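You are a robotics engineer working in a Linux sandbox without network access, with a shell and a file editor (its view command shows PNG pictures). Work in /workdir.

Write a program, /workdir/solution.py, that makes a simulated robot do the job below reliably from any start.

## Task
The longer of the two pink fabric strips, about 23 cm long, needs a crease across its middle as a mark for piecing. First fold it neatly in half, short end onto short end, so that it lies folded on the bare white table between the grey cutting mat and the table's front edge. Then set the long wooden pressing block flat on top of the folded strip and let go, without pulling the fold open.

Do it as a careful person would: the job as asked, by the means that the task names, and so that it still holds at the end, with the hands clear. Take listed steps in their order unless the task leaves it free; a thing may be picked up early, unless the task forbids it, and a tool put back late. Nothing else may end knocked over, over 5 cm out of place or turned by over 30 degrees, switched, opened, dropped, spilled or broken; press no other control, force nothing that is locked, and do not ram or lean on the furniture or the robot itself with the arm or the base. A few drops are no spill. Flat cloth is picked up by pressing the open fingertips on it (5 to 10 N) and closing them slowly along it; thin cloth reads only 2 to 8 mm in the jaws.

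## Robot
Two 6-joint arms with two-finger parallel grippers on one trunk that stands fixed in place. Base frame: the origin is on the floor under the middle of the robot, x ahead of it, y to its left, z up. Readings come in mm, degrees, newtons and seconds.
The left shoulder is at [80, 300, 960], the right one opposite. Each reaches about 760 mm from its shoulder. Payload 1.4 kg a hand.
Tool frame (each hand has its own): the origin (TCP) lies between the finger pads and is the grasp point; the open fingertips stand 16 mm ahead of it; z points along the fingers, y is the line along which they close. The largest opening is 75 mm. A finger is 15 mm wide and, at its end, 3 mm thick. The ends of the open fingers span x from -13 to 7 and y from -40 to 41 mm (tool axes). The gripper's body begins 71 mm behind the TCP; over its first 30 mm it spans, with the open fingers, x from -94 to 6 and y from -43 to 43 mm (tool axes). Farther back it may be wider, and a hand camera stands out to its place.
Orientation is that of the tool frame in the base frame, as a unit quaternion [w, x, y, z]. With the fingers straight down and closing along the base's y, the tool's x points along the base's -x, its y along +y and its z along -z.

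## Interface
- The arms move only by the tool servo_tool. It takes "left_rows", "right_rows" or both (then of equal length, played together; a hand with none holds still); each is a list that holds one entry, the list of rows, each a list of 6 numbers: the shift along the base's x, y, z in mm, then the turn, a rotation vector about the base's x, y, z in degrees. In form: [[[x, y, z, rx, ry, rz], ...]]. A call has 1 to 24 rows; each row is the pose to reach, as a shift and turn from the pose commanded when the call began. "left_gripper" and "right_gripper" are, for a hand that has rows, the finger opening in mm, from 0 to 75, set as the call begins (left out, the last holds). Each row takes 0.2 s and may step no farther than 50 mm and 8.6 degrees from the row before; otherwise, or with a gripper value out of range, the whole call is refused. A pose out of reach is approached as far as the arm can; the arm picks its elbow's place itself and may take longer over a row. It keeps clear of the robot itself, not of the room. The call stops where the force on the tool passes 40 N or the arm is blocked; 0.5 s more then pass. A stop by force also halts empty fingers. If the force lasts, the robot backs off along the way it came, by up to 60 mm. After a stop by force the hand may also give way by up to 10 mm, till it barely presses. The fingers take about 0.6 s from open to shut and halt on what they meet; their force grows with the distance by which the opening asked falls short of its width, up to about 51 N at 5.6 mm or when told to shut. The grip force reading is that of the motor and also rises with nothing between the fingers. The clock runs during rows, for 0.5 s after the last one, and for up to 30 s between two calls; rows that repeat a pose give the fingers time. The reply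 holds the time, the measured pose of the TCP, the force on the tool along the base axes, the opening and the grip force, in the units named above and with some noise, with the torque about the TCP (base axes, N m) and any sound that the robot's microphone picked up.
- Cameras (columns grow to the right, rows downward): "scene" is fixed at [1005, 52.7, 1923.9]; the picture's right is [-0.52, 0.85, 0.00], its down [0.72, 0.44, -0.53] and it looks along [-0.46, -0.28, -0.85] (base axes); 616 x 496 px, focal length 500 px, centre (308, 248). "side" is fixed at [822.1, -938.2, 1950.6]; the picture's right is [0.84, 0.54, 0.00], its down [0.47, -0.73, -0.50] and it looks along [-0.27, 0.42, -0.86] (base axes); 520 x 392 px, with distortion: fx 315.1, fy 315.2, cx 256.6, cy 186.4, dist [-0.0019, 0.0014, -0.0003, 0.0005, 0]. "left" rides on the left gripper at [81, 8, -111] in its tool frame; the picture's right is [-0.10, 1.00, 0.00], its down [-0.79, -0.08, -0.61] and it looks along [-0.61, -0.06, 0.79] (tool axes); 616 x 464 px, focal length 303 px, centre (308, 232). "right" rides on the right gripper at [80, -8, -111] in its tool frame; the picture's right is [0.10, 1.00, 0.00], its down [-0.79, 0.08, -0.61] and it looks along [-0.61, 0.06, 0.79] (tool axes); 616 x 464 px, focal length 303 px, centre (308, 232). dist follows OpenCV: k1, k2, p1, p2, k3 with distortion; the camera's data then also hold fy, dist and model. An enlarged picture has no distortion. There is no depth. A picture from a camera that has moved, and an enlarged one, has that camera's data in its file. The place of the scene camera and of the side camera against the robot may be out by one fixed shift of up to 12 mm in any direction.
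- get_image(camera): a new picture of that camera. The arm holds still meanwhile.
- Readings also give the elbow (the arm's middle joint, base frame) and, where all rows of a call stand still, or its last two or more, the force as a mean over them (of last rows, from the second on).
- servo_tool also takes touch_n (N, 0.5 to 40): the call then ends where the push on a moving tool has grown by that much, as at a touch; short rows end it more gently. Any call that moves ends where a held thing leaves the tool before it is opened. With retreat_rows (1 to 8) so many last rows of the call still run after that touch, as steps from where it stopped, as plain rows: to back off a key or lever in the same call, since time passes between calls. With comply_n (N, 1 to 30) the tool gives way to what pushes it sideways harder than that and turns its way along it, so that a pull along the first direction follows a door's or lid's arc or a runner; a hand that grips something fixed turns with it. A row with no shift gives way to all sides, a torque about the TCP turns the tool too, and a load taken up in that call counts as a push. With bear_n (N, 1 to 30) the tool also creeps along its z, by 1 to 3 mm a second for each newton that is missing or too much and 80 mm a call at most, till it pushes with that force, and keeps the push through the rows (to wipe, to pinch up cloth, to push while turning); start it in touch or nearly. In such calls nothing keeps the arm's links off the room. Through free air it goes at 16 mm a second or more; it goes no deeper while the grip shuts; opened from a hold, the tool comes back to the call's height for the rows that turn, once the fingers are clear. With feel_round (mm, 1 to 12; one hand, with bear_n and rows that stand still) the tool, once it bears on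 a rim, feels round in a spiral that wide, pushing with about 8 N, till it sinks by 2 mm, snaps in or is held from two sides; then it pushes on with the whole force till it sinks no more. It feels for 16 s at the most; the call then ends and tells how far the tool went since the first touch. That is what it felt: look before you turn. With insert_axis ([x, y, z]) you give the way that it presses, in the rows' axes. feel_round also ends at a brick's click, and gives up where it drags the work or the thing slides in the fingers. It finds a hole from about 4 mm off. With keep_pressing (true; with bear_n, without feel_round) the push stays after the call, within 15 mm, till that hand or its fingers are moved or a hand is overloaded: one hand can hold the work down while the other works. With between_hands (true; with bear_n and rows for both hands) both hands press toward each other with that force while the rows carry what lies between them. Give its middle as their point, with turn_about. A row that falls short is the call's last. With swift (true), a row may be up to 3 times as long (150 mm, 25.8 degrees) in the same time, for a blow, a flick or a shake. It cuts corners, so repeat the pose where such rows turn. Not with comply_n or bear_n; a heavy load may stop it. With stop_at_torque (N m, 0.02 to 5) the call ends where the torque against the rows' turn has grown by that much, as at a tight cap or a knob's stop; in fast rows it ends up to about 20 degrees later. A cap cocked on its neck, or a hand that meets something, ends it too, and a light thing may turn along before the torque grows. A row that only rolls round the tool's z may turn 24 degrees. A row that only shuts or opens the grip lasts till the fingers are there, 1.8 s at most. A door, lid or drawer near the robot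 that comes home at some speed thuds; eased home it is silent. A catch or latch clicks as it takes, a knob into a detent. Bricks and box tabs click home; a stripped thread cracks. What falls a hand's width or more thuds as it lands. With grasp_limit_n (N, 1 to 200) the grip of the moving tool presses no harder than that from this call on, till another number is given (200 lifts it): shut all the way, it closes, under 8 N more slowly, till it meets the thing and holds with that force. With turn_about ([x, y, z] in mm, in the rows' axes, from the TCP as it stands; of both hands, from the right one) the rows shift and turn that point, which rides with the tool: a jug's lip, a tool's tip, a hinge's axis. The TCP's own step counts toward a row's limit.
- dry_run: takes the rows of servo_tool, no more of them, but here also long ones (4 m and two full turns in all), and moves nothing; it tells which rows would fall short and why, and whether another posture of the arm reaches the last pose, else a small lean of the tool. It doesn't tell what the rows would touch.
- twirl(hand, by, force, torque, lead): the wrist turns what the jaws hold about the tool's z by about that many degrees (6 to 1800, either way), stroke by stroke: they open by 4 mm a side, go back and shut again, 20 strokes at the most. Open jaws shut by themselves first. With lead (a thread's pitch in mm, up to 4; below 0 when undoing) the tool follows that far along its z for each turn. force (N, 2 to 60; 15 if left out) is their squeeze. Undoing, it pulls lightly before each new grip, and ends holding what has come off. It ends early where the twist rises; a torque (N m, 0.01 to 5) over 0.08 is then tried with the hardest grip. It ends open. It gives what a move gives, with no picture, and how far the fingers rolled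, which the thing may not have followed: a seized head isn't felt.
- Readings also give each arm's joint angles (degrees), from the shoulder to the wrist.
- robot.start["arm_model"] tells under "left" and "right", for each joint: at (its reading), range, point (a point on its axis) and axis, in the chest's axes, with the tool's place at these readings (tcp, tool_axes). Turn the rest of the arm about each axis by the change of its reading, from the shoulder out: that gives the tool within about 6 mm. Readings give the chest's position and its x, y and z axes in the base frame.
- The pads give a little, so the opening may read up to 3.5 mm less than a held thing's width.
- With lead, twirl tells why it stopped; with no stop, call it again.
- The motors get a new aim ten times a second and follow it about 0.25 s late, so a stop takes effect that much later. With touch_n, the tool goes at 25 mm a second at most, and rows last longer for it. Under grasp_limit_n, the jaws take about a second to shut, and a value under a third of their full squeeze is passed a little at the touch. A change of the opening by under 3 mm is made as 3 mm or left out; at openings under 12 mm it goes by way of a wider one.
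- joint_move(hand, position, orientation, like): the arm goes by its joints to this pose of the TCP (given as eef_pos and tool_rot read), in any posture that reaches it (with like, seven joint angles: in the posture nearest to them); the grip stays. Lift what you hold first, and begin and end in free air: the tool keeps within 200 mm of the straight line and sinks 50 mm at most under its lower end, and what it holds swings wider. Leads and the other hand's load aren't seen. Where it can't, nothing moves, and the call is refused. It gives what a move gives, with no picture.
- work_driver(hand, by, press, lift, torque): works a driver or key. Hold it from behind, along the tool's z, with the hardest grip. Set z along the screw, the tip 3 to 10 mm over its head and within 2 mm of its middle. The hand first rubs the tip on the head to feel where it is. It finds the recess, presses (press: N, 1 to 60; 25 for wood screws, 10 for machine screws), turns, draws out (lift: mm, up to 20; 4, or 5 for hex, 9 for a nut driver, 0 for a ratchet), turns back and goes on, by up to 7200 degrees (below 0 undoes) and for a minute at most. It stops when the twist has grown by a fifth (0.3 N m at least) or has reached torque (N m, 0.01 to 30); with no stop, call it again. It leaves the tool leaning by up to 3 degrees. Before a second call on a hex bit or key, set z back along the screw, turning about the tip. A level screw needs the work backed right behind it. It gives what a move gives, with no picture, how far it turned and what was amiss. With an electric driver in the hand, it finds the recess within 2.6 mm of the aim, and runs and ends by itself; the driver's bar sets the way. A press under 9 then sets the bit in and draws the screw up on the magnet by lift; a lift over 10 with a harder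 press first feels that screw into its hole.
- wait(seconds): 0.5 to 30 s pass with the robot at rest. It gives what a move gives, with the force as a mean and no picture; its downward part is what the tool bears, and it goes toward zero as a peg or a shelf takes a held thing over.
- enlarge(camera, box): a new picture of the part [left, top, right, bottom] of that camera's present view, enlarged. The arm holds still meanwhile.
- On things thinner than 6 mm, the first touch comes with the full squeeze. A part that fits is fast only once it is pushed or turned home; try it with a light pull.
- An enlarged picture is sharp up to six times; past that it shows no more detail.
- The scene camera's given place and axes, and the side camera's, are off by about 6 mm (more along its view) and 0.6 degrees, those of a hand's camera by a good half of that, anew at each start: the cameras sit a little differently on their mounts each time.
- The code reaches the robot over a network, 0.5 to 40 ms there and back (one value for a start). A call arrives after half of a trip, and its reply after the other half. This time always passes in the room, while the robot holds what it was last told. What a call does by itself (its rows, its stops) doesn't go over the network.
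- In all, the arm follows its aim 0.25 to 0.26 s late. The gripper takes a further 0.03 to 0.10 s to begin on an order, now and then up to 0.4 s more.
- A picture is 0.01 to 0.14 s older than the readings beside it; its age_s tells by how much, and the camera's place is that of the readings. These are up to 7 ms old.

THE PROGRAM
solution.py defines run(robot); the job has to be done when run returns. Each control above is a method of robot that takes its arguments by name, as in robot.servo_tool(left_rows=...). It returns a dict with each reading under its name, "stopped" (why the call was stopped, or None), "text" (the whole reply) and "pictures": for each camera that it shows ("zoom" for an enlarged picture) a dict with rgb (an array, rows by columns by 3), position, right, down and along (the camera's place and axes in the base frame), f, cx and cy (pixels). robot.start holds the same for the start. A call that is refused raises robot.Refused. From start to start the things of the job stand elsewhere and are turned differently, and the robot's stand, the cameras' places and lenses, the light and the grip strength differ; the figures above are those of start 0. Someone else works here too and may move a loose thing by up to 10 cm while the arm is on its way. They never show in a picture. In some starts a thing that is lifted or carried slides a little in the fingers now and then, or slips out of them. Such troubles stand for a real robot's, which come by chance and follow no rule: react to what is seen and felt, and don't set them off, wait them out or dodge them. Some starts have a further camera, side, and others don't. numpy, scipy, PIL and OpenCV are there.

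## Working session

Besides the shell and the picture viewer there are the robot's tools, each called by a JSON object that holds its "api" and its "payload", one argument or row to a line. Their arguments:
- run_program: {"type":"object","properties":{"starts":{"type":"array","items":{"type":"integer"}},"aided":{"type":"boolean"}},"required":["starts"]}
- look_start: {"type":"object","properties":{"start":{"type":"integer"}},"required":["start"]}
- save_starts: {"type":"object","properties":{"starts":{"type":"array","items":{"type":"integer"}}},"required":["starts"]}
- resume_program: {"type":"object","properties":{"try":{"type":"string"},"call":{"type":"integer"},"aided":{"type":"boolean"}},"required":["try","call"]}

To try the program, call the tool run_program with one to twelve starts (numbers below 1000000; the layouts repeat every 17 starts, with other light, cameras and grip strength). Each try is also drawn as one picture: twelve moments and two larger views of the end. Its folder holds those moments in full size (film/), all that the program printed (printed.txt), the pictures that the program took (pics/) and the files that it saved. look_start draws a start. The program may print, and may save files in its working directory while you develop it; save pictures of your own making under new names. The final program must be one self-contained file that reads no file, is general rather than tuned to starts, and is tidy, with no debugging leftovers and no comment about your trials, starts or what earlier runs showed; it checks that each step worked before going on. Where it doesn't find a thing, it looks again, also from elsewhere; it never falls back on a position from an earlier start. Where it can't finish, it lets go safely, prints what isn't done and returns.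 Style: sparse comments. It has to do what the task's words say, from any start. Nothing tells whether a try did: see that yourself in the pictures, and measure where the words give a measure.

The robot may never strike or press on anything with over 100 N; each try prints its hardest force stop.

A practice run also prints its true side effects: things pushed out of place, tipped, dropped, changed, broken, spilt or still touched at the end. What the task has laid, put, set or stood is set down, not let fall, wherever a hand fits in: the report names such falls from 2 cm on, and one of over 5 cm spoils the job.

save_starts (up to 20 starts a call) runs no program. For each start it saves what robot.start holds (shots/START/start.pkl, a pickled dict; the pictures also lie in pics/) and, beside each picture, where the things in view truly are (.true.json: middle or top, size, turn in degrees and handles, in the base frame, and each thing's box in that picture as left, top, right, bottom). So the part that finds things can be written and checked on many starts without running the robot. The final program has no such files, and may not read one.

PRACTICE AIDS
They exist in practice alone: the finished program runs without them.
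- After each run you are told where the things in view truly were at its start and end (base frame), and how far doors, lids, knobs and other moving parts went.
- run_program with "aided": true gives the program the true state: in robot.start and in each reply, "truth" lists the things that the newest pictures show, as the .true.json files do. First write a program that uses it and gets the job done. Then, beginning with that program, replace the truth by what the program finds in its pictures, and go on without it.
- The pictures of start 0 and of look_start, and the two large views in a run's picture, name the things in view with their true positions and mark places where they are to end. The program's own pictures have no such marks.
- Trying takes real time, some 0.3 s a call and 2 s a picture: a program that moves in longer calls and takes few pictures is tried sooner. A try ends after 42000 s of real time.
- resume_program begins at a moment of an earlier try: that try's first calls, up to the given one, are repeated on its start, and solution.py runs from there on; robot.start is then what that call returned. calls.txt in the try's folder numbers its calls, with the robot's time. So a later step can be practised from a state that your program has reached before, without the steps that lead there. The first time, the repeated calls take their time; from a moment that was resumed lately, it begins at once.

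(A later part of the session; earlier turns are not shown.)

```bash
cd /workdir && wc -l src/*.py && cat build.sh && cat src/10_vision.py
```

```text
  365 src/10_vision.py
  173 src/20_arm.py
  581 src/30_job.py
 1119 total
#!/bin/bash
cd /workdir
cat src/*.py > solution.py
if [ "$1" != final ]; then
  echo '_QUIET = ("fixed", "views", "first_views", "enlarged", "outlooks", "room", "across", "goal", "resting_places", "lead", "bring", "seek", "release")' >> solution.py
  cat dev/overlay.py >> solution.py
  [ -n "$1" ] && cat "$1" >> solution.py
fi
python3 -m py_compile solution.py
"""Fold the long pink strip in half and set the wooden pressing block on the fold."""
from collections import namedtuple
from contextlib import suppress
from itertools import cycle, islice, product

import cv2
import numpy as np
from scipy import ndimage
from scipy.optimize import least_squares
from scipy.spatial.transform import Rotation

STRIP_LENGTH = 230.0
BLOCK_LENGTH, BLOCK_WIDE, BLOCK_NARROW, BLOCK_HEIGHT = 200.0, 68.0, 53.0, 40.0
TIP = np.array([0.0, 0.0, 16.0])
X, Y, UP = np.eye(3)

Block = namedtuple("Block", "foot axes score")
Line = namedtuple("Line", "point inward")


class Setback(Exception):
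    """A step did not work, but may on another try."""


class Unfinished(Exception):
    """The job cannot go on."""


# ---- geometry ----

def unit(v):
    return np.asarray(v, float) / (np.linalg.norm(v) + 1e-12)


def flat(v):
    return np.asarray(v, float) * [1, 1, 0]


def turn(degrees):
    return Rotation.from_rotvec(degrees, degrees=True).as_matrix()


def turn_of(R):
    return Rotation.from_matrix(R).as_rotvec(degrees=True)


def heading(v):
    return np.degrees(np.arctan2(v[1], v[0]))


def direction(yaw):
    return turn(UP * yaw) @ X


def wrap(angle, period=360):
    return (angle + period / 2) % period - period / 2


def tool_axes(yaw, lean, roll=0.0):
    """Fingers down, leaning toward the heading yaw and closing across it."""
    return turn(UP * yaw) @ turn(X * roll) @ turn(-Y * lean) @ np.diag([-1.0, 1.0, -1.0])


def project(pic, points):
    d = np.asarray(points, float) - pic["position"]
    depth = np.maximum(d @ pic["along"], 5.0)
    return np.stack([pic["cx"] + pic["f"] * (d @ pic["right"]) / depth,
                     pic["cy"] + pic["f"] * (d @ pic["down"]) / depth], -1)


def on_plane(pic, uv, z):
    uv = (np.asarray(uv, float) - [pic["cx"], pic["cy"]]) / pic["f"]
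    ray = pic["along"] + uv[..., :1] * pic["right"] + uv[..., 1:] * pic["down"]
    return pic["position"] + ray * (z - pic["position"][2]) / np.minimum(ray[..., 2:], -0.02)


def moved(pic, R=np.eye(3), pivot=np.zeros(3), shift=np.zeros(3)):
    axes = {k: R @ pic[k] for k in ("right", "down", "along")}
    return {**pic, **axes, "position": pivot + R @ (pic["position"] - pivot) + shift}


def hull_gap(points, p, n):
    """Signed distances of border points p, with normals n, from the like-facing sides of a convex hull."""
    poly = points[cv2.convexHull(points.astype(np.float32), returnPoints=False)[:, 0]]
    t = np.roll(poly, -1, 0) - poly
    sides = np.c_[t[:, 1], -t[:, 0]] / (np.linalg.norm(t, axis=1, keepdims=True) + 1e-9)
    gap = p @ sides.T - (sides * poly).sum(1)
    facing = n @ sides.T
    return np.where(facing > np.minimum(0.75, facing.max(1, keepdims=True) - 0.01), gap, -1e9).max(1)


def gap_between(a, b):
    """Distance on the table between two convex things; negative if they overlap."""
    hulls = [cv2.convexHull(p[:, :2].astype(np.float32)) for p in (a, b)]
    return min(-cv2.pointPolygonTest(h, tuple(map(float, p)), True) for h, o in (hulls, hulls[::-1]) for p in o[:, 0])


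def robust_fit(gaps, sigma, scales):
    """Parameters, each held near zero by its sigma, that bring most gaps to zero."""
    sigma = np.asarray(sigma, float)
    x = np.zeros(len(sigma))
    for scale in scales:
        def residual(x):
            g = gaps(x * sigma)
            return np.r_[np.sign(g) * np.sqrt(np.log1p((g / scale) ** 2)) * np.sqrt(60 / len(g)), x]
        x = least_squares(residual, x, max_nfev=25, ftol=1e-4).x
    return x * sigma


# ---- pictures ----

def balanced(pic):
    """Adds the picture scaled so that the white table reads 1 in each colour."""
    rgb = pic["rgb"].astype(np.float32)
    few = rgb[::4, ::4].reshape(-1, 3)
    white = np.median(few[few.min(1) >= np.percentile(few.min(1), 75)], axis=0)
    return {**pic, "colour": rgb / np.maximum(white, 1)}


def sample(image, uv):
    return ndimage.map_coordinates(image, [uv[..., 1], uv[..., 0]], order=1, mode="nearest")


def pinkness(c):
    return (c[..., 0] + 0.5 * c[..., 2] - 1.5 * c[..., 1]) / (c.sum(-1) + 0.1)


def woodness(c):
    return (c[..., 0] - c[..., 2]) / (c.sum(-1) + 0.1)


def tidy(mask, close):
    mask = cv2.morphologyEx(mask.astype(np.uint8), cv2.MORPH_CLOSE, np.ones((close, close), np.uint8))
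    return cv2.morphologyEx(mask, cv2.MORPH_OPEN, np.ones((3, 3), np.uint8)) > 0


def pink_mask(pic):
    c = cv2.GaussianBlur(pic["colour"], (0, 0), 0.8)
    r, g, b = c[..., 0], c[..., 1], c[..., 2]
    return tidy((pinkness(c) > 0.08) & (b > 0.97 * g) & (r > b) & (r > 0.25), 5)


def face_up(pic):
    """Where the cloth shows its deep pink face, not its pale back."""
    return cv2.GaussianBlur(pinkness(pic["colour"]), (0, 0), 2) > 0.25


def wood_mask(pic):
    c = cv2.GaussianBlur(pic["colour"], (0, 0), 0.8)
    r, g, b = c[..., 0], c[..., 1], c[..., 2]
    return tidy((woodness(c) > 0.06) & (g > 1.08 * b) & (r > g) & (b > 0.46 * r) & (r > 0.2), 3)


def blobs(mask, least):
    count, labels, stats, _ = cv2.connectedComponentsWithStats(mask.astype(np.uint8))
    return [labels == k for k in np.argsort(-stats[:, 4]) if k and stats[k, 4] >= least]


def pixels(mask):
    return np.argwhere(mask)[:, ::-1].astype(float)


def filled(pic, points):
    mask = np.zeros(pic["rgb"].shape[:2], np.uint8)
    uv = np.clip(project(pic, points), -5000, 5000)
    cv2.fillConvexPoly(mask, cv2.convexHull(np.round(uv).astype(np.int32)), 1)
    return mask > 0


def outline(pic, mask, tone, brighter):
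    """Sub-pixel border points and outward normals of a mask, where nothing dark hides its edge."""
    found = cv2.findContours(mask.astype(np.uint8), cv2.RETR_EXTERNAL, cv2.CHAIN_APPROX_NONE)[0]
    contours = [c[:, 0].astype(float) for c in found if len(c) > 20]
    if not contours:
        return np.zeros((0, 2)), np.zeros((0, 2))
    p = np.vstack(contours)
    t = np.vstack([np.roll(c, -4, 0) - np.roll(c, 4, 0) for c in contours])
    n = np.c_[-t[:, 1], t[:, 0]] / (np.linalg.norm(t, axis=1, keepdims=True) + 1e-9)
    steps = np.arange(-6, 5.01, 0.5)
    across = p[:, None] + steps[:, None] * n[:, None]
    profile = sample(tone(pic["colour"]), across)
    inner, outer = profile[:, :5].mean(1), profile[:, -4:].mean(1)
    level = (profile - outer[:, None]) / np.maximum(inner - outer, 1e-3)[:, None]
    shift = steps[0] - 0.25 + 0.5 * np.clip((level - 0.3) / 0.4, 0, 1).sum(1)
    light = sample(pic["colour"].mean(2), across)
    keep = (light[:, -6:].min(1) > brighter * np.median(light[:, :5])) & (inner - outer > 0.04) & (abs(shift) < 3.5)
    keep &= (p > 5).all(1) & (p < np.array(mask.shape[::-1]) - 6).all(1)
    return (p + shift[:, None] * n)[keep], n[keep]


def laid_out(pic, p, n, z):
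    """Border points and their normals, carried from the picture onto a level plane."""
    points = on_plane(pic, p, z)
    t = on_plane(pic, p + np.c_[-n[:, 1], n[:, 0]], z) - points
    normals = np.c_[t[:, 1], -t[:, 0]] / (np.linalg.norm(t, axis=1, keepdims=True) + 1e-9)
    normals *= np.sign((normals * (on_plane(pic, p + n, z) - points)[:, :2]).sum(1))[:, None]
    return points[:, :2], normals


# ---- the strip and the table ----

def ends(quad):
    return quad[:2].mean(0), quad[2:].mean(0)


def axis_of(quad):
    near, far = ends(quad)
    return unit(far - near)


def length_of(quad):
    return np.linalg.norm(np.subtract(*ends(quad)))


def width_of(quad):
    return cv2.contourArea(quad[:, :2].astype(np.float32)) / length_of(quad)


def rectangle(points, z):
    box = cv2.boxPoints(cv2.minAreaRect(points[:, :2].astype(np.float32))).astype(float)
    if np.linalg.norm(box[0] - box[1]) > np.linalg.norm(box[1] - box[2]):
        box = np.roll(box, 1, 0)
    return np.c_[box, np.full(4, z)]


def open_strip(pic):
    """Corners of the long strip lying open on the white table; its length gives its distance."""
    z = pic["position"][2] - 1000
    for blob in blobs(pink_mask(pic), 120):
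        box = rectangle(on_plane(pic, pixels(blob), z), z)
        around = ndimage.binary_dilation(blob, iterations=7) & ~ndimage.binary_dilation(blob, iterations=3)
        p, n = outline(pic, blob, pinkness, 0.85)
        if not 2.8 < length_of(box) / width_of(box) < 4.6 or len(p) < 40 or np.median(pic["colour"][around]) < 0.65:
            continue
        p, n = laid_out(pic, p, n, z)
        mm = length_of(box) / STRIP_LENGTH
        x = robust_fit(lambda x: hull_gap(box[:, :2] + x.reshape(4, 2) * mm, p, n) / mm, [20] * 8, (4, 1))
        quad = box + np.c_[x.reshape(4, 2) * mm, np.zeros(4)]
        good = p[abs(hull_gap(quad[:, :2], p, n)) < 2.5 * mm]
        rim = np.vstack([np.linspace(a, b, 12)[1:-1, :2] for a, b in zip(quad, np.roll(quad, -1, 0))])
        seen = np.linalg.norm(rim[:, None] - good, axis=2).min(1, initial=1e9) < 6 * mm
        if seen.reshape(4, -1).mean(1).min() >= 0.5 and 3.2 < length_of(quad) / width_of(quad) < 4.2:
            return pic["position"] + (quad - pic["position"]) * STRIP_LENGTH / length_of(quad)
    return None


def cloth_near(pic, place, reach=200):
    """The largest pink patch whose middle lies within reach of a place on the table."""
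    for blob in blobs(pink_mask(pic), 120):
        if np.linalg.norm(on_plane(pic, pixels(blob).mean(0), place[2]) - place) < reach:
            return blob
    return None


def white_edge(pic, middle, side):
    """The nearest long line, before (side -1) or behind (+1) the middle, at which the white table ends."""
    c = cv2.GaussianBlur(pic["colour"], (0, 0), 0.8)
    white = np.log(c.min(2) + 0.05) - 3 * abs(woodness(c))
    white[ndimage.binary_dilation(pink_mask(pic), iterations=2)] = 0
    offsets, along = np.arange(-20, 330, 2.0), np.arange(-260, 261, 8.0)
    best = None
    for yaw in np.arange(-12, 12.1, 1):
        out = side * direction(yaw)
        grid = middle + offsets[:, None, None] * out + along[:, None] * direction(yaw + 90)
        values = sample(white, project(pic, grid))
        drop = np.percentile(values[:-5] - values[5:], 40, axis=1)
        k = int(np.argmax(drop > 0.2))
        k += int(np.argmax(drop[k:k + 8]))
        score = np.clip(values[k] - values[k + 5], 0, 0.4).mean() - offsets[k] / 500
        if drop[k] > 0.2 and (best is None or score > best[0]):
            best = score, Line(middle + (offsets[k] + 5) * out, -out)


def inside(line, points):
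    return (points - line.point) @ line.inward


# ---- the block ----

def block_shape(corner=13.0, edge=5.0):
    points = []
    for (end, width), side in product(((1, BLOCK_WIDE), (-1, BLOCK_NARROW)), (1, -1)):
        for a, (z, inset) in product(np.radians([0, 30, 60, 90]),
                                     ((0, 2), (2, 0), (BLOCK_HEIGHT - edge, 0), (BLOCK_HEIGHT, 0.6 * edge))):
            points.append([end * (BLOCK_LENGTH / 2 - corner + (corner - inset) * np.cos(a)),
                           side * (width / 2 - corner + (corner - inset) * np.sin(a)), z])
    return np.array(points)


BLOCK_SHAPE = block_shape()


def level_block(foot, yaw):
    return Block(foot, turn(UP * yaw), 0)


def yaw_of(block):
    return heading(block.axes[:, 0])


def block_points(block):
    return BLOCK_SHAPE @ block.axes.T + block.foot


def carried(block, R, pivot, shift=0):
    return block._replace(foot=pivot + R @ (block.foot - pivot) + shift, axes=R @ block.axes)


def fit_block(pic, p, n, block, pivot, sigma):
    """Shifts the block along its own axes and turns it about the pivot till it fits the border points."""
    p, n = p[::1 + len(p) // 300], n[::1 + len(p) // 300]
    scale = pic["f"] / np.linalg.norm(block.foot - pic["position"])

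    def posed(x):
        return carried(block, turn(block.axes @ x[3:]), pivot, block.axes @ x[:3])

    def gaps(x):
        return hull_gap(project(pic, block_points(posed(x))), p, n) / scale

    x = robust_fit(gaps, sigma, (12, 3, 1))
    return posed(x)._replace(score=np.exp(-(gaps(x) / (2.3 + 1 / scale)) ** 2).mean())


def find_block(pic, z, front, guess=None):
    """The pose of the block on the table at height z that best explains a wood-coloured patch."""
    height, width = pic["rgb"].shape[:2]
    ground = on_plane(pic, np.stack(np.meshgrid(np.arange(width), np.arange(height)), -1), z)
    # The floor and the table's trim are wood-coloured too; slivers of them are opened away.
    over_table = inside(front, ground) > 5
    sliver = cv2.getStructuringElement(cv2.MORPH_ELLIPSE, (int(14 * pic["f"] / (pic["position"][2] - z)) | 1,) * 2)
    wood = cv2.morphologyEx((wood_mask(pic) & over_table).astype(np.uint8), cv2.MORPH_OPEN, sliver) > 0
    visible = over_table & (wood | (pic["colour"].max(2) > 0.4))
    sigma = [80, 80, 5, 2, 2, 30] if "tip" in pic else [80, 80, 0.1, 0.01, 0.01, 30]
    best = None
    for blob in blobs(wood, 150)[:5]:
        box = rectangle(on_plane(pic, pixels(blob)[::3], z + BLOCK_HEIGHT / 2), z)
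        if not (60 < length_of(box) < 420 and 25 < width_of(box) < 160):
            continue
        if guess is not None and np.linalg.norm(box.mean(0) - guess.foot) > 200:
            continue
        p, n = outline(pic, blob, woodness, 0.5)
        keep = sample(over_table.astype(np.float32), p + 3 * n) > 0.9
        if keep.sum() < 40:
            continue
        starts = [(box.mean(0), heading(axis_of(box)))]
        if guess is not None:
            starts.append((guess.foot, yaw_of(guess)))
        for (foot, yaw), flip in product(starts, (0, 180)):
            block = fit_block(pic, p[keep], n[keep], level_block(foot, yaw + flip), pic.get("tip", foot), sigma)
            shape = filled(pic, block_points(block))
            overlap = (shape & blob).sum() / max(((shape & visible & (blob | ~wood)) | blob).sum(), 1)
            if (shape & blob).sum() > 0.3 * shape.sum() and (best is None or block.score * overlap > best.score):
                best = block._replace(score=block.score * overlap)
    return best if best is not None and best.score > 0.5 else None


def held_block(pic, block):
    """Where the block now sits between the fingers: it can only slide and pivot in their plane."""
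    near = ndimage.binary_dilation(filled(pic, block_points(block)), iterations=15)
    p, n = outline(pic, wood_mask(pic) & near, woodness, 0.5)
    if len(p) < 60:
        return block
    seen = fit_block(pic, p, n, block, pic["tip"], [4, 1, 10, 0.5, 3, 0.5])
    return seen if seen.score > 0.5 else block
```

```bash
cd /workdir && cat src/20_arm.py
```

```text
# ---- the arm ----

FULL_OPEN = 75.0


class Kinematics:
    def __init__(self, start, side):
        model = start["arm_model"][side]
        use = [i for i, (low, high) in enumerate(model["range"]) if high > low]
        chest, origin = np.array(start["chest axes"], float), np.array(start["chest position"], float)
        self.rest = np.array(model["at"], float)[use]
        self.low, self.high = np.array(model["range"], float)[use].T
        self.points = np.array(model["point"], float)[use] @ chest + origin
        self.axes = np.array([unit(a) for a in np.array(model["axis"], float)[use] @ chest])
        self.tool = Rotation.from_matrix((np.array(model["tool_axes"], float) @ chest).T).as_matrix()
        self.tip = np.array(model["tcp"], float) @ chest + origin + self.tool @ TIP
        self.base = self.points[0]

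    def forward(self, q):
        R, t, points, axes = np.eye(3), np.zeros(3), [], []
        for step, point, axis in zip(turn(self.axes * (q - self.rest)[:, None]), self.points, self.axes):
            points.append(R @ point + t)
            axes.append(R @ axis)
            R, t = R @ step, R @ (point - step @ point) + t
        return R @ self.tip + t, R @ self.tool, np.array(points), np.array(axes)

    def margin(self, tip, axes):
        """Degrees left to the nearest joint limit or the stretched elbow; negative out of reach."""
        q = self.rest.copy()
        for _ in range(30):
            at, R, points, joint_axes = self.forward(q)
            error = np.r_[tip - at, 200 * np.radians(turn_of(axes @ R.T))]
            if np.linalg.norm(error) < 0.3:
                return min((q - self.low).min(), (self.high - q).min(), q[2] - 28)
            J = np.vstack([np.cross(joint_axes, at - points).T, 200 * joint_axes.T])
            step = np.degrees(np.linalg.solve(J.T @ J + 50 * np.eye(len(q)), J.T @ error))
            q += step * min(1, 25 / abs(step).max())
        return -90.0


class Hand:
    """Moves the point between the fingertips. Orientations are true ones, as far as the camera has shown."""

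    def __init__(self, robot, side):
        self.robot, self.side = robot, side
        self.arm = Kinematics(robot.start, side)
        self.mount = None
        self.skew = np.zeros(3)
        self.read(robot.start)
        self.home = self.tip
        self.calibrate(robot.start["pictures"].get(side))

    def read(self, reply):
        w, x, y, z = reply[self.side + "_tool_rot"]
        self.rot = Rotation.from_quat([x, y, z, w]).as_matrix()
        self.tcp = np.array(reply[self.side + "_eef_pos"], float)
        self.tip = self.tcp + self.rot @ TIP
        self.width = reply[self.side + "_width"]
        self.stopped = reply.get("stopped")

    def bearing(self, tip):
        return heading(tip - self.arm.base)

    def facing(self, tip, yaw, period=360):
        """The heading equal to yaw that twists the wrist least."""
        return self.bearing(tip) + wrap(yaw - self.bearing(tip), period)

    def error(self, tip):
        """Turn from the read to the true orientation; it swings round with the arm."""
        return turn(turn(UP * self.bearing(tip)) @ self.skew)

    def correct(self, degrees):
        self.skew = turn(-UP * self.bearing(self.tip)) @ turn_of(turn(degrees) @ self.error(self.tip))

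    @property
    def axes(self):
        return self.error(self.tip) @ self.rot

    def margin(self, tip, axes):
        return self.arm.margin(tip, self.error(tip).T @ axes)

    def eased(self, tip, axes, toward=None):
        """The orientation, tilted toward a heading, or away from the shoulder, as far as the reach needs."""
        hinge = np.cross(direction(self.bearing(tip) if toward is None else toward), UP)
        tilted = (turn(hinge * angle) @ axes for angle in range(0, 40, 3))
        return next((a for a in tilted if self.margin(tip, a) > 6), axes)

    def calibrate(self, pic):
        """Finds how the camera sits on its mount from where it sees the two fingertips."""
        if pic is None or self.width < 40:
            return
        corners = np.array([self.tcp + self.rot @ [5.5, s * (self.width / 2 + 1.9), 16] for s in (-1, 1)])
        grey = cv2.GaussianBlur(pic["rgb"].max(2).astype(np.float32), (0, 0), 0.6)
        seen = []
        for u, v in project(pic, corners).astype(int) - 22:
            window = cv2.resize(grey[v:v + 60, u:u + 45], None, fx=4, fy=4, interpolation=cv2.INTER_CUBIC)
            dark, light = np.percentile(window, [8, 70])
            fingers = [b for b in blobs(window < dark + 0.4 * (light - dark), 500) if b[-1].any()]
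            if not fingers or light < 1.6 * dark:
                return
            rows, columns = np.nonzero(fingers[0])
            seen.append([u + columns[rows < rows.min() + 6].mean() / 4 - 0.4, v + rows.min() / 4 - 0.5])
        fit = least_squares(lambda d: np.r_[2 * (project(pic, corners - self.rot @ d) - seen).ravel(), d / 3], np.zeros(3))
        if fit.cost < 20:
            self.mount = fit.x

    def look(self):
        pic = self.robot.get_image(camera=self.side)["pictures"][self.side]
        if self.mount is None:
            self.calibrate(pic)
        if self.mount is not None:
            pic = moved(pic, shift=self.rot @ self.mount)
        return {**balanced(moved(pic, self.error(self.tip), self.tip)), "tip": self.tip}

    def servo(self, rows, grip=None, **options):
        options[self.side + "_rows"] = [np.asarray(rows, float).tolist()]
        if grip is not None:
            options[self.side + "_gripper"] = float(grip)
        self.read(self.robot.servo_tool(**options))

    def move(self, tip, axes=None, step=30.0, grip=None):
        goal = self.rot if axes is None else self.error(tip).T @ axes
        start, rot, swing = self.tip, self.rot, turn_of(goal @ self.rot.T)
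        count = int(np.ceil(max(1, np.linalg.norm(tip - start) / step, np.linalg.norm(swing) / min(6, step / 2.5))))
        poses = [(start + (tip - start) * f, turn(swing * f) @ rot) for f in np.arange(1, count + 1) / count]
        for i in range(0, count, 24):
            if i and np.linalg.norm(self.tip - poses[i - 1][0]) > 20:
                break
            tip_from, rot_from = poses[i - 1] if i else (start, rot)
            self.servo([np.r_[p - R @ TIP - tip_from + rot_from @ TIP, turn_of(R @ rot_from.T)]
                        for p, R in poses[i:i + 24]], grip)
            if self.stopped:
                raise Setback(f"the {self.side} arm was {self.stopped}")

    def place(self, tip, axes=None, within=2.0, tries=2, step=15.0):
        """A move, and more for what the soft joints leave over."""
        axes = self.axes if axes is None else axes
        for _ in range(tries):
            self.move(tip, axes, step)
            if np.linalg.norm(self.tip - tip) < within:
                break

    def hover(self, tip, yaw, lean, grip=None):
        """Goes to a point in free air without winding the wrist past its stop."""
        twist = wrap(heading(self.axes[:, 1]) - 90 - self.bearing(self.tip))
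        if abs(wrap(yaw - self.bearing(tip)) - twist) > 150:
            self.hover((self.tip + tip) / 2, self.bearing((self.tip + tip) / 2), lean)
        self.move(tip, self.eased(tip, tool_axes(yaw, lean)), grip=grip)

    def park(self):
        if np.linalg.norm(self.tip - self.home) > 30:
            self.hover(self.home, self.bearing(self.home), 5, FULL_OPEN)

    def grip(self, width, rows=5, **options):
        self.servo(np.zeros((rows, 6)), width, **options)

    def pressing(self, force):
        # The arm bends outward under an upward load, so a firm push is aimed a little inward.
        axis = unit(-UP - 0.06 * (force - 2) * direction(self.bearing(self.tip)))
        return {"bear_n": force, "insert_axis": axis.tolist()}

    def land(self, force, lowest):
        """Creeps down until it rests with that force; False if nothing bears it above the lowest height."""
        for _ in range(10):
            height = self.tip[2]
            self.servo(np.zeros((6, 6)), **self.pressing(force))
            if self.tip[2] < lowest:
                return False
            if height - self.tip[2] < 0.6:
                return True
        return False
```

```bash
cd /workdir && head -c 29000 src/30_job.py
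```

```text
# ---- the job ----

PINCH_OPEN = 26.0
PINCH_BEYOND = 4.0
PINCH_LEAN = 12.0
PINCH_FORCE = 7.0
PINCH_ROLLS = (1.0, 2.2, 0.0, 3.0)
FOLD_LOOP = 4.5
UNCOVERED = 13.0
BLOCK_CLEARANCE = 32.0
GRASP_HEIGHT = 13.0
CARRY_HEIGHT = 30.0
GLIDE = 18.0
SET_FORCE = 4.0

Grasp = namedtuple("Grasp", "hand yaw lean roll offset")
Route = namedtuple("Route", "grasp foot swing")


def grip_pose(grasp, foot):
    tip = foot + grasp.offset * direction(grasp.yaw) + GRASP_HEIGHT * UP
    return tip, tool_axes(grasp.yaw, grasp.lean, grasp.roll)


def drawn_back(tip, axes, height):
    """The pose moved back along the fingers till it is that much higher."""
    return tip + axes[:, 2] * height / axes[2, 2], axes


def grasps(hand, block, stretch):
    """Reachable ways to take the block across its middle; stretched ones are rolled or farther off centre."""
    offsets, rolls = ((-15, -30), (0, -7, 7, -12, 12)) if stretch else ((0, -15), (0,))
    choices = product((10, 18, 26, 34, 42), rolls, offsets, (0, 180))
    for lean, roll, offset, flip in sorted(choices, key=lambda c: c[0] + 3 * abs(c[1]) + 1.2 * abs(c[2])):
        grasp = Grasp(hand, hand.facing(block.foot, yaw_of(block) + flip), lean, roll, offset)
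        tip, axes = grip_pose(grasp, block.foot)
        poses = (tip, tip + (CARRY_HEIGHT + 6) * UP, drawn_back(tip, axes, 40)[0])
        if all(hand.margin(p, axes) > 3 for p in poses):
            yield grasp


def route_to(block, goal, hands, stretch):
    """A grasp and a turn that bring the block to the goal, either way round, within the arm's reach."""
    for grasp in (g for hand in hands for g in grasps(hand, block, stretch)):
        hand = grasp.hand
        swings = [(change, hand.facing(goal.foot, yaw_of(goal) + change + flip) - grasp.yaw)
                  for change, flip in product((0, -3, 3), (0, 180))]
        for _, swing in sorted(swings, key=lambda s: abs(s[0]) + abs(s[1]) / 40):
            path = [(1, 0)] + [(f, CARRY_HEIGHT + 6) for f in (1, 0.75, 0.5, 0.25)]
            if all(hand.margin(*grip_pose(grasp._replace(yaw=grasp.yaw + f * swing, roll=(1 - f) * grasp.roll),
                                          block.foot + f * (goal.foot - block.foot) + h * UP)) > 3 for f, h in path):
                return Route(grasp, goal.foot, swing)
    return None


class Job:
    def __init__(self, robot):
        self.robot = robot
        self.hands = [Hand(robot, side) for side in ("right", "left")]
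        self.cameras = [c for c in ("scene", "side") if c in robot.start["pictures"]]
        self.shifts = {c: np.zeros(3) for c in self.cameras}
        self.table = self.front = self.mat = self.block = None
        # The strip's corners as if it lay open, the rectangle it now covers, and whether that is a neat fold.
        self.strip = self.cloth = None
        self.handled = self.folded = self.set_down = False
        self.rolls = cycle(PINCH_ROLLS)

    @property
    def hand(self):
        return self.hands[0]

    # -- looking --

    def fixed(self, camera, pic):
        return {**balanced(moved(pic, shift=self.shifts[camera])), "camera": camera}

    def views(self):
        return [self.fixed(c, self.robot.get_image(camera=c)["pictures"][c]) for c in self.cameras]

    def first_views(self):
        return [self.fixed(c, self.robot.start["pictures"][c]) for c in self.cameras]

    def enlarged(self, pic, centre, radius):
        height, width = pic["rgb"].shape[:2]
        half = pic["f"] * radius / np.linalg.norm(centre - pic["position"]) * np.array([1, height / width])
        middle = np.clip(project(pic, centre), half, [width, height] - half)
        box = [int(v) for v in np.r_[middle - half, middle + half]]
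        return self.fixed(pic["camera"], self.robot.enlarge(camera=pic["camera"], box=box)["pictures"]["zoom"])

    def outlooks(self, first):
        """Sets of pictures from ever more places; moving an arm also uncovers what it hid."""
        yield first
        for hand in self.hands:
            hand.park()
        yield self.views()
        for hand in self.hands:
            for yaw in (0, 35, -35, 60):
                yaw *= -np.sign(hand.arm.base[1])
                tip = flat(hand.arm.base) + (320 + abs(yaw)) * direction(yaw) + hand.home[2] * UP
                hand.hover(tip, yaw, 25, FULL_OPEN)
                yield [hand.look()] + self.views()
            hand.park()

    def seek(self, what, find, merit, first=()):
        for pictures in self.outlooks(first):
            found = [f for f in map(find, pictures) if f is not None]
            if found:
                return max(found, key=merit)
        raise Unfinished(what + " was not found")

    def seek_block(self, first=()):
        self.block = self.seek("the wooden block", lambda pic: find_block(pic, self.table, self.front),
                               lambda block: block.score, first)

    def survey(self):
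        """Finds the strip, the table's height, the bare band and the block."""
        sightings = []

        def find_strip(pic):
            quad = open_strip(pic)
            if quad is not None and "camera" in pic:
                close = open_strip(self.enlarged(pic, quad.mean(0), 190))
                quad = quad if close is None else close
                sightings.append((pic, project(pic, quad)))
            return quad

        # A strip that is partly hidden seems farther away, so the highest estimate is the best.
        self.strip = self.cloth = self.seek("the long pink strip", find_strip, lambda q: q[0, 2], self.first_views())
        self.table = self.strip[0, 2]
        self.hands.sort(key=lambda hand: np.linalg.norm(hand.arm.base - self.strip.mean(0)))
        self.study_cloth()
        middle = self.strip.mean(0)
        for pic, corners in sightings:
            shift = middle - on_plane(pic, corners, self.table).mean(0)
            if np.linalg.norm(shift) < 40:
                self.shifts[pic["camera"]] = shift
        self.front, self.mat = (
            self.seek(name, lambda pic: white_edge(pic, middle, side), lambda e: -inside(e, middle), self.first_views())
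            for name, side in (("the table's front edge", -1), ("the cutting mat", 1)))
        self.seek_block(self.first_views())

    def room(self, points):
        """How far the points keep inside the bare band."""
        return min(inside(self.front, points).min(), inside(self.mat, points).min())

    def across(self, quad):
        return self.hand.facing(quad.mean(0), heading(axis_of(quad)) + 90, 180)

    def study_cloth(self):
        """Looks at the whole strip from above, wherever and however it lies."""
        def find_cloth(pic):
            blob = cloth_near(pic, self.cloth.mean(0))
            return None if blob is None else rectangle(on_plane(pic, pixels(blob), self.table), self.table)

        self.hands[1].park()
        for _ in range(4):
            yaw, height = self.across(self.strip), 30 + 0.37 * length_of(self.cloth)
            self.hand.hover(self.cloth.mean(0) - 0.2 * height * direction(yaw) + height * UP, yaw, 14, FULL_OPEN)
            pic = self.hand.look()
            blob = cloth_near(pic, self.cloth.mean(0))
            if blob is None:
                self.cloth = self.seek("the long pink strip", find_cloth, length_of)
                continue
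            self.cloth = find_cloth(pic)
            if blob[2:-2, 2:-2].sum() < blob.sum():
                continue
            if length_of(self.cloth) < 0.85 * STRIP_LENGTH:
                return pic, blob
            swing = wrap(heading(axis_of(self.cloth)) - heading(axis_of(self.strip)), 180)
            swing = turn(UP * (swing if abs(swing) > 8 else 0))
            self.strip = (self.strip - self.strip.mean(0)) @ swing.T + self.cloth.mean(0)
            if self.fit_strip(pic, 30, 30, 3, 3):
                self.cloth, self.table = self.strip, self.strip[0, 2]
                return pic, blob
            self.strip = self.cloth
        raise Setback("the strip could not be made out")

    def fit_strip(self, pic, shift, rise, tilt, twist):
        """Updates the strip's place and the hand's true orientation, each within its doubt, from the outline."""
        blob = cloth_near(pic, self.strip.mean(0))
        p, n = ([], []) if blob is None else outline(pic, blob, pinkness, 0.85)
        if len(p) < 100:
            return False

        def posed(x):
            middle = self.strip.mean(0)
            rumpled = self.strip + np.outer([x[7], x[7], 0, 0], axis_of(self.strip))
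            return (rumpled - middle) @ turn(UP * x[6]).T + middle + x[:3]

        def gaps(x):
            return hull_gap(project(moved(pic, turn(x[3:6]), pic["tip"]), posed(x)), p, n)

        # Once the strip has been handled the table's height is known, but not the strip's turn or length.
        rise, twist, swing, rumple = (0.3, 0.3, 8, 6) if self.handled else (rise, twist, 0.01, 0.01)
        x = robust_fit(gaps, [shift, shift, rise, tilt, tilt, twist, swing, rumple], (10, 2, 0.5))
        if (abs(gaps(x)) < 1.5).mean() < 0.6:
            return False
        self.strip = posed(x)
        self.hand.correct(x[3:6])
        return True

    def fit_far_end(self, pic, yaw_sigma):
        """Follows the part of the strip that still lies on the table beyond the hand."""
        far = ends(self.strip)[1]
        patches = [b for b in blobs(pink_mask(pic), 800) if (b & filled(pic, self.strip)).any()]
        if not patches:
            return False
        p, n = laid_out(pic, *outline(pic, np.any(patches, axis=0), pinkness, 0.85), self.table)
        keep = (p - pic["tip"][:2]) @ axis_of(self.strip)[:2] > 10
        p, n = p[keep], n[keep]
        if len(p) < 40:
            return False

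        def posed(x):
            return (self.strip - far) @ turn(UP * x[2]).T + far + [x[0], x[1], 0]

        x = robust_fit(lambda x: hull_gap(posed(x)[:, :2], p, n), [40, 40, yaw_sigma], (10, 2, 0.7))
        if (abs(hull_gap(posed(x)[:, :2], p, n)) < 2).mean() < 0.5:
            return False
        self.strip = posed(x)
        return True

    def overhang(self, pic):
        """How far the upper layer will reach past the lower one, judged by where the crease lies."""
        far, along = ends(self.strip)[1], axis_of(self.strip)
        blob = cloth_near(pic, far)
        points = np.zeros((0, 3)) if blob is None else on_plane(pic, pixels(blob), self.table + 5) - far
        points = points[abs(points @ np.cross(along, UP)) < 20]
        if not len(points):
            raise Setback("the strip was lost from view")
        return length_of(self.strip) + 2 * np.percentile(points @ along, 0.2) - FOLD_LOOP

    def judge_fold(self, pic, blob):
        """A neat fold is half as long as the strip, no wider, and shows next to nothing of the lower layer."""
        along = axis_of(self.cloth) * np.sign(axis_of(self.cloth) @ axis_of(self.strip))
        points = on_plane(pic, pixels(blob), self.table + 2)
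        a, b = points @ along, points @ np.cross(UP, along)
        start, end = np.percentile(a[abs(b - np.median(b)) < 20], [0.2, 99.8])
        sides = np.percentile(b[abs(a - start - 0.7 * (end - start)) < 6], [0.5, 99.5])
        self.cloth = np.array([u * along + v * np.cross(UP, along) + self.table * UP for u, v in
                               ((start, sides[0]), (start, sides[1]), (end, sides[1]), (end, sides[0]))])
        middle = abs(b - sides.mean()) < 20
        uncovered = 10 * face_up(pic)[blob][middle & (a > start + 20)].sum() / (middle & (abs(a - end + 20) < 5)).sum()
        neat = end - start < length_of(self.strip) / 2 + 7 and np.ptp(sides) < width_of(self.strip) + 8
        if neat and uncovered > UNCOVERED:
            # The crease is right, so the missing cloth is tucked up in the pinched end.
            tucked = length_of(self.strip) - (2 * (end - start) - uncovered + 6)
            self.strip[:2] += axis_of(self.strip) * np.clip(tucked, 0, 15)
        return neat and uncovered <= UNCOVERED and self.room(self.cloth) > 0

    # -- folding --

    def pinch(self):
        """Takes an end: one fingertip stands just beyond it, the other slides the cloth against it."""
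        hand, roll = self.hand, next(self.rolls)
        if axis_of(self.strip) @ (self.block.foot - self.strip.mean(0)) < 0:
            self.strip = np.roll(self.strip, 2, 0)
        yaw, along = self.across(self.strip), axis_of(self.strip)

        def spot():
            return ends(self.strip)[0] + along * (PINCH_OPEN / 2 - PINCH_BEYOND) + 2 * direction(yaw)

        def look(*doubts):
            if not self.fit_strip(hand.look(), *doubts):
                raise Setback("the strip did not lie where it had been seen")

        axes = tool_axes(yaw, PINCH_LEAN, roll * np.sign(along @ direction(yaw + 90)))
        axes = hand.eased(spot() + 18 * UP, axes, yaw)
        hand.hover(spot() + 50 * along + 65 * UP, yaw, PINCH_LEAN, PINCH_OPEN)
        look(30, 4, 1, 2)
        hand.place(spot() + 18 * UP, axes, 3)
        look(10, 3, 0.7, 1)
        hand.place(spot() + (15 if self.handled else 11) * UP, axes, 1.5)
        if not hand.land(PINCH_FORCE, self.table - 12):
            raise Setback("the table was not felt where it was seen")
        self.table = self.strip[:, 2] = hand.tip[2] - 1.5
        self.fit_strip(hand.look(), 10, 0.3, 0.8, 1)
        aside = (hand.tip - ends(self.strip)[0]) @ direction(yaw)
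        self.handled = True
        hand.grip(0, 8, **hand.pressing(PINCH_FORCE))
        return aside

    def reopen(self, pic, blob):
        """Takes the upturned end of the upper, paler layer and lays a poor fold open again."""
        hand = self.hand
        pale = blobs(tidy(blob & ~face_up(pic), 3), 500)
        if not pale:
            raise Setback("the upper layer of the fold could not be made out")
        points = on_plane(pic, pixels(pale[0]), self.table + 3)
        yaw = heading(axis_of(self.strip))
        along = direction(yaw + wrap(heading(axis_of(rectangle(points, 0))) - yaw, 90))
        reach = np.percentile(points @ along, 99)
        lip = points[points @ along > reach - 30].mean(0)
        lip += along * (reach - 5 - lip @ along)
        yaw = hand.facing(lip, heading(along) + 90, 180)
        axes = hand.eased(lip + 14 * UP, tool_axes(yaw, PINCH_LEAN), yaw)
        hand.hover(lip + 35 * UP, yaw, PINCH_LEAN, 30)
        hand.place(lip + 14 * UP, axes, 2)
        hand.place(lip + UP, axes, 1.2, 4, 4)
        aside = (hand.tip - lip) @ direction(yaw)
        hand.grip(0)
        self.lead(0.5 * length_of(self.strip), 88)
        self.check_held(hand.look(), 15)
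        self.lead(length_of(self.strip) - 5, 30)
        return aside

    def lead(self, short, height, aside=0.0, tries=1):
        """Brings the held end over the strip's middle line, that far short of the far end."""
        yaw = self.across(self.strip)
        tip = ends(self.strip)[1] - short * axis_of(self.strip) + aside * direction(yaw) + height * UP
        self.hand.place(tip, self.hand.eased(tip, tool_axes(yaw, PINCH_LEAN), yaw), 2, tries, 5 if height < 20 else 9)

    def check_held(self, pic, yaw_sigma):
        u, v = project(pic, pic["tip"]).astype(int)
        if pink_mask(pic)[v - 20:v + 20, u - 20:u + 20].mean() < 0.04:
            raise Setback("the strip's end was not held")
        if not self.fit_far_end(pic, yaw_sigma):
            raise Setback("the strip's other end was lost from view")

    def make_room(self):
        """Draws the strip along the table till the fold will lie in the bare band and clear of the block."""
        along, block = axis_of(self.strip), block_points(self.block)
        half = np.vstack([self.strip[2:], self.strip[2:] - along * STRIP_LENGTH / 2])
        shifts = [-back * along + side * np.cross(UP, along)
                  for back, side in product(range(0, 121, 10), range(-90, 91, 10)) if back >= abs(side)]
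        shifts.sort(key=lambda s: np.linalg.norm(s) + 0.3 * max(s @ self.front.inward, 0))
        shift = next((s for s in shifts if self.room(half + s) > 15
                      and gap_between(self.strip + s - 8 * along, block) > BLOCK_CLEARANCE), np.zeros(3))
        if shift.any():
            self.hand.move(flat(self.hand.tip) + (self.table + 30) * UP, step=8)
            self.hand.move(self.hand.tip + shift, step=8)
            self.strip = self.strip + shift
            self.cloth = self.cloth + shift

    def carry_over(self, aside):
        hand, length = self.hand, length_of(self.strip)
        self.lead(length - 25, 50, aside)
        self.lead(length / 2, 88, aside)
        self.check_held(hand.look(), 15)
        self.lead(55, 42, aside)
        self.fit_far_end(hand.look(), 2)
        short = 30
        for _ in range(5):
            self.lead(short, 11, aside, 2)
            pic = hand.look()
            self.fit_far_end(pic, 0.3)
            over = self.overhang(pic)
            short = (ends(self.strip)[1] - hand.tip) @ axis_of(self.strip) + max(over, -20)
            if over > -2 or short < 0:
                break
        hand.grip(22)
        hand.move(hand.tip + 60 * UP, step=8)
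        self.cloth = np.vstack([(self.strip[:2] + self.strip[:1:-1]) / 2, self.strip[2:]])

    def tend_strip(self):
        pic, blob = self.study_cloth()
        is_open = length_of(self.cloth) > 0.85 * STRIP_LENGTH
        self.folded = not is_open and self.judge_fold(pic, blob)
        if not self.folded:
            aside = self.pinch() if is_open else self.reopen(pic, blob)
            self.make_room()
            self.carry_over(aside)

    # -- the block --

    def goal(self):
        return level_block(self.cloth.mean(0), heading(axis_of(self.cloth)))

    def resting_places(self):
        """Places in the bare band, beside the strip, from which the block can be brought onto it."""
        goal, sideways = self.goal(), np.cross(UP, self.front.inward)
        middle = goal.foot + self.front.inward * (inside(self.mat, goal.foot) - inside(self.front, goal.foot)) / 2
        sideways *= np.sign(sideways @ (self.hands[1].arm.base - middle))
        for far, out, swing in product((230, 280, 190, 330), (0, -30, 30), (0, -20, 20)):
            place = level_block(middle + far * sideways + out * self.front.inward, heading(sideways) + swing)
            points = block_points(place)
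            if (self.room(points) > 15 and gap_between(points, self.cloth) > BLOCK_CLEARANCE
                    and route_to(place, goal, [self.hand], False)):
                yield place

    def plan(self, onto_fold):
        places = list(islice(self.resting_places(), 8))
        for stretch in (False, True):
            for goal in [self.goal()] * onto_fold + places:
                route = route_to(self.block, goal, self.hands, stretch)
                if route:
                    return route
        raise Unfinished("the block lies out of reach")

    def see_block(self, hand):
        """Finds the block with the hand's camera; it lies level, so any tilt seen is the hand's own error."""
        guess, self.block = self.block, None
        seen = find_block(hand.look(), self.table, self.front, guess)
        if seen is None:
            raise Setback("the block was not where it had been seen")
        tilt = np.degrees(np.cross(seen.axes[:, 2], UP))
        hand.correct(tilt)
        self.block = carried(seen, turn(tilt), hand.tip)
        return self.block.foot - guess.foot

    def view_block(self, hand, yaw):
        for other in self.hands:
            if other is not hand:
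                other.park()
        hand.hover(flat(self.block.foot) - 55 * direction(yaw) + (self.table + 80) * UP, yaw, 12, FULL_OPEN)
        return np.linalg.norm(self.see_block(hand))

    def take_block(self, grasp):
        hand = grasp.hand

        def above(height):
            yaw = grasp.yaw + wrap(yaw_of(self.block) - grasp.yaw, 180)
            return drawn_back(*grip_pose(grasp._replace(yaw=yaw), self.block.foot + 4 * self.block.axes[:, 0]), height)

        for _ in range(3):
            hand.place(*above(42), 2)
            if np.linalg.norm(self.see_block(hand)) > 30:
                raise Setback("the block was moved")
            off = hand.tip - above(42)[0]
            if abs(off @ hand.axes[:, 1]) < 2 and np.linalg.norm(off) < 8:
                break
        else:
            if abs(off @ hand.axes[:, 1]) > 4 or np.linalg.norm(off) > 15:
                raise Setback("the hand did not get over the block")
        hand.move(*above(18), step=6)
        hand.place(*above(0), 4, step=6)
        hand.grip(0, 6)
        if not BLOCK_NARROW - 4 < hand.width < BLOCK_WIDE:
            self.block = None
            raise Setback("the block was not caught")
        # The jaws draw the block square between them.
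        side = hand.axes[:, 1] * np.sign(hand.axes[:, 1] @ self.block.axes[:, 1])
        block = carried(self.block, turn(np.degrees(np.cross(self.block.axes[:, 1], side))), hand.tip)
        self.block = block._replace(foot=block.foot + side * ((hand.tip - block.foot) @ side))

    def bring(self, hand, foot, axes, step):
        """Moves the held block to a pose and checks how it sits in the fingers afterwards."""
        block, tip, before = self.block, hand.tip, hand.axes
        R, self.block = axes @ block.axes.T, None
        hand.move(foot + R @ (tip - block.foot), R @ before, step)
        if hand.width < BLOCK_NARROW - 10:
            raise Setback("the block slipped out of the fingers")
        block = held_block(hand.look(), carried(block, hand.axes @ before.T, tip, hand.tip - tip))
        along, _, up = (hand.tip - block.foot) @ block.axes
        if up > BLOCK_HEIGHT - 12 or abs(along) > 55 or block.axes[2, 2] < np.cos(np.radians(18)):
            raise Setback("the block slid in the fingers")
        self.block = block

    def carry_block(self, route):
        # The block's foot tells how high this hand reads the table.
        hand, yaw, ground = route.grasp.hand, yaw_of(self.block), max(self.block.foot[2], self.table) * UP
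        start, end = flat(self.block.foot) + ground, flat(route.foot) + ground
        roll = route.grasp.roll * np.sign(self.block.axes[:, 0] @ direction(route.grasp.yaw))
        legs = int(np.ceil(max(np.linalg.norm(end - start) / 70, abs(route.swing) / 35, 1)))
        for f in np.linspace(0, 1, legs + 1):
            axes = turn(UP * (yaw + f * route.swing)) @ turn(X * (1 - f) * roll)
            foot = start + f * (end - start) + (CARRY_HEIGHT + (1 - f) * abs(roll) / 2) * UP
            for _ in range(4):
                self.bring(hand, foot, axes, 14 if f else 7)
                off = self.block.foot - foot
                if abs(off[2]) < 7 and (f < 1 or np.linalg.norm(off[:2]) < 5):
                    break
        # Gliding in toward the fold's open end strokes the pinched edge flat instead of crushing it.
        glide = end + 19 * UP - GLIDE * axis_of(self.cloth)
        for _ in range(2):
            self.bring(hand, glide, axes, 5)
            if np.linalg.norm(flat(self.block.foot - glide)) < 2.5:
                break
        low = hand.tip + end + 3 * UP - self.block.foot
        for _ in range(3):
            hand.move(low, step=3)
            if hand.tip[2] < low[2] + 3:
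                break
            low = hand.tip + (hand.tip[2] - low[2]) * (axis_of(self.cloth) - UP)
        if not hand.land(SET_FORCE, low[2] - 20):
            raise Setback("the block did not come to rest")
        self.block = level_block(route.foot, yaw + route.swing)
        self.release(hand)

    def release(self, hand):
        hand.grip(FULL_OPEN)
        for _ in range(3):
            tip, axes = drawn_back(hand.tip, hand.axes, max(self.table + 75 - hand.tip[2], 10))
            hand.move(tip, hand.eased(tip, axes), 8)
            if hand.tip[2] > self.table + BLOCK_HEIGHT + 20:
                break

    def move_block(self, onto_fold):
        route = self.plan(onto_fold)
        for _ in range(3):
            grasp = route.grasp
            shift = self.view_block(grasp.hand, grasp.yaw)
            route = self.plan(onto_fold)
            if route.grasp.hand is grasp.hand and abs(route.grasp.yaw - grasp.yaw) < 20 and shift < 35:
                break
        else:
            raise Setback("no steady way to take the block was found")
        self.set_down = False
        self.take_block(route.grasp)
        self.carry_block(route)
        self.set_down = True
        self.view_block(route.grasp.hand, route.grasp.yaw + route.swing)

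    def block_on_fold(self):
        goal = self.goal()
        along, aside, _ = (self.block.foot - goal.foot) @ goal.axes
        return abs(along) < 28 and abs(aside) < 13 and abs(wrap(yaw_of(self.block) - yaw_of(goal), 180)) < 12

    def fold_covered(self):
        """With the hands clear, no camera may see more than a rim of the strip."""
        for hand in self.hands:
            hand.park()
        place = self.cloth.mean(0)
        for pic in self.views():
            blob = cloth_near(pic, place)
            if blob is not None and blob.sum() > 0.4 * filled(pic, self.cloth).sum():
                self.cloth = self.cloth + on_plane(pic, pixels(blob).mean(0), self.table) - place
                return False
        return True

    # -- the whole --

    def let_go(self):
        """Sets down whatever a hand holds, opens it and lifts it clear."""
        for hand in self.hands:
            if self.table is None or hand.tip[2] > self.table + 70 and hand.width > BLOCK_WIDE:
                continue
            if BLOCK_NARROW - 10 < hand.width < BLOCK_WIDE:
                hand.land(SET_FORCE, self.table - 5)
                self.block = None
                self.release(hand)
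            else:
                hand.grip(min(hand.width + 20, FULL_OPEN))
                hand.move(flat(hand.tip) + max(self.table + 80, hand.tip[2]) * UP, step=10)

    def step(self):
        """Does the next thing that the table calls for; True once the job is done."""
        if self.front is None:
            self.survey()
        if self.block is None:
            self.seek_block()
            if gap_between(block_points(self.block), self.cloth) > 0:
                self.folded = False
        if not self.folded:
            if gap_between(block_points(self.block), self.cloth) < -15:
                self.move_block(False)
            else:
                self.tend_strip()
        elif not (self.set_down and self.block_on_fold()):
            self.move_block(True)
        else:
            self.folded = self.fold_covered()
            return self.folded
        return False

    def do(self):
        trouble = "the fold did not come out neat"
        for _ in range(30):
            try:
                if self.step():
                    return
            except Setback as setback:
                trouble = setback
                with suppress(Setback):
                    self.let_go()
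        raise Unfinished(trouble)


def run(robot):
    job = Job(robot)
    try:
        job.do()
    except Exception as reason:
        left = "setting the block on the fold" if job.folded else "folding the strip and setting the block on it"
        print(f"Not done: {left} ({reason}).")
        with suppress(Setback, robot.Refused):
            job.let_go()
            for hand in job.hands:
                hand.park()
```

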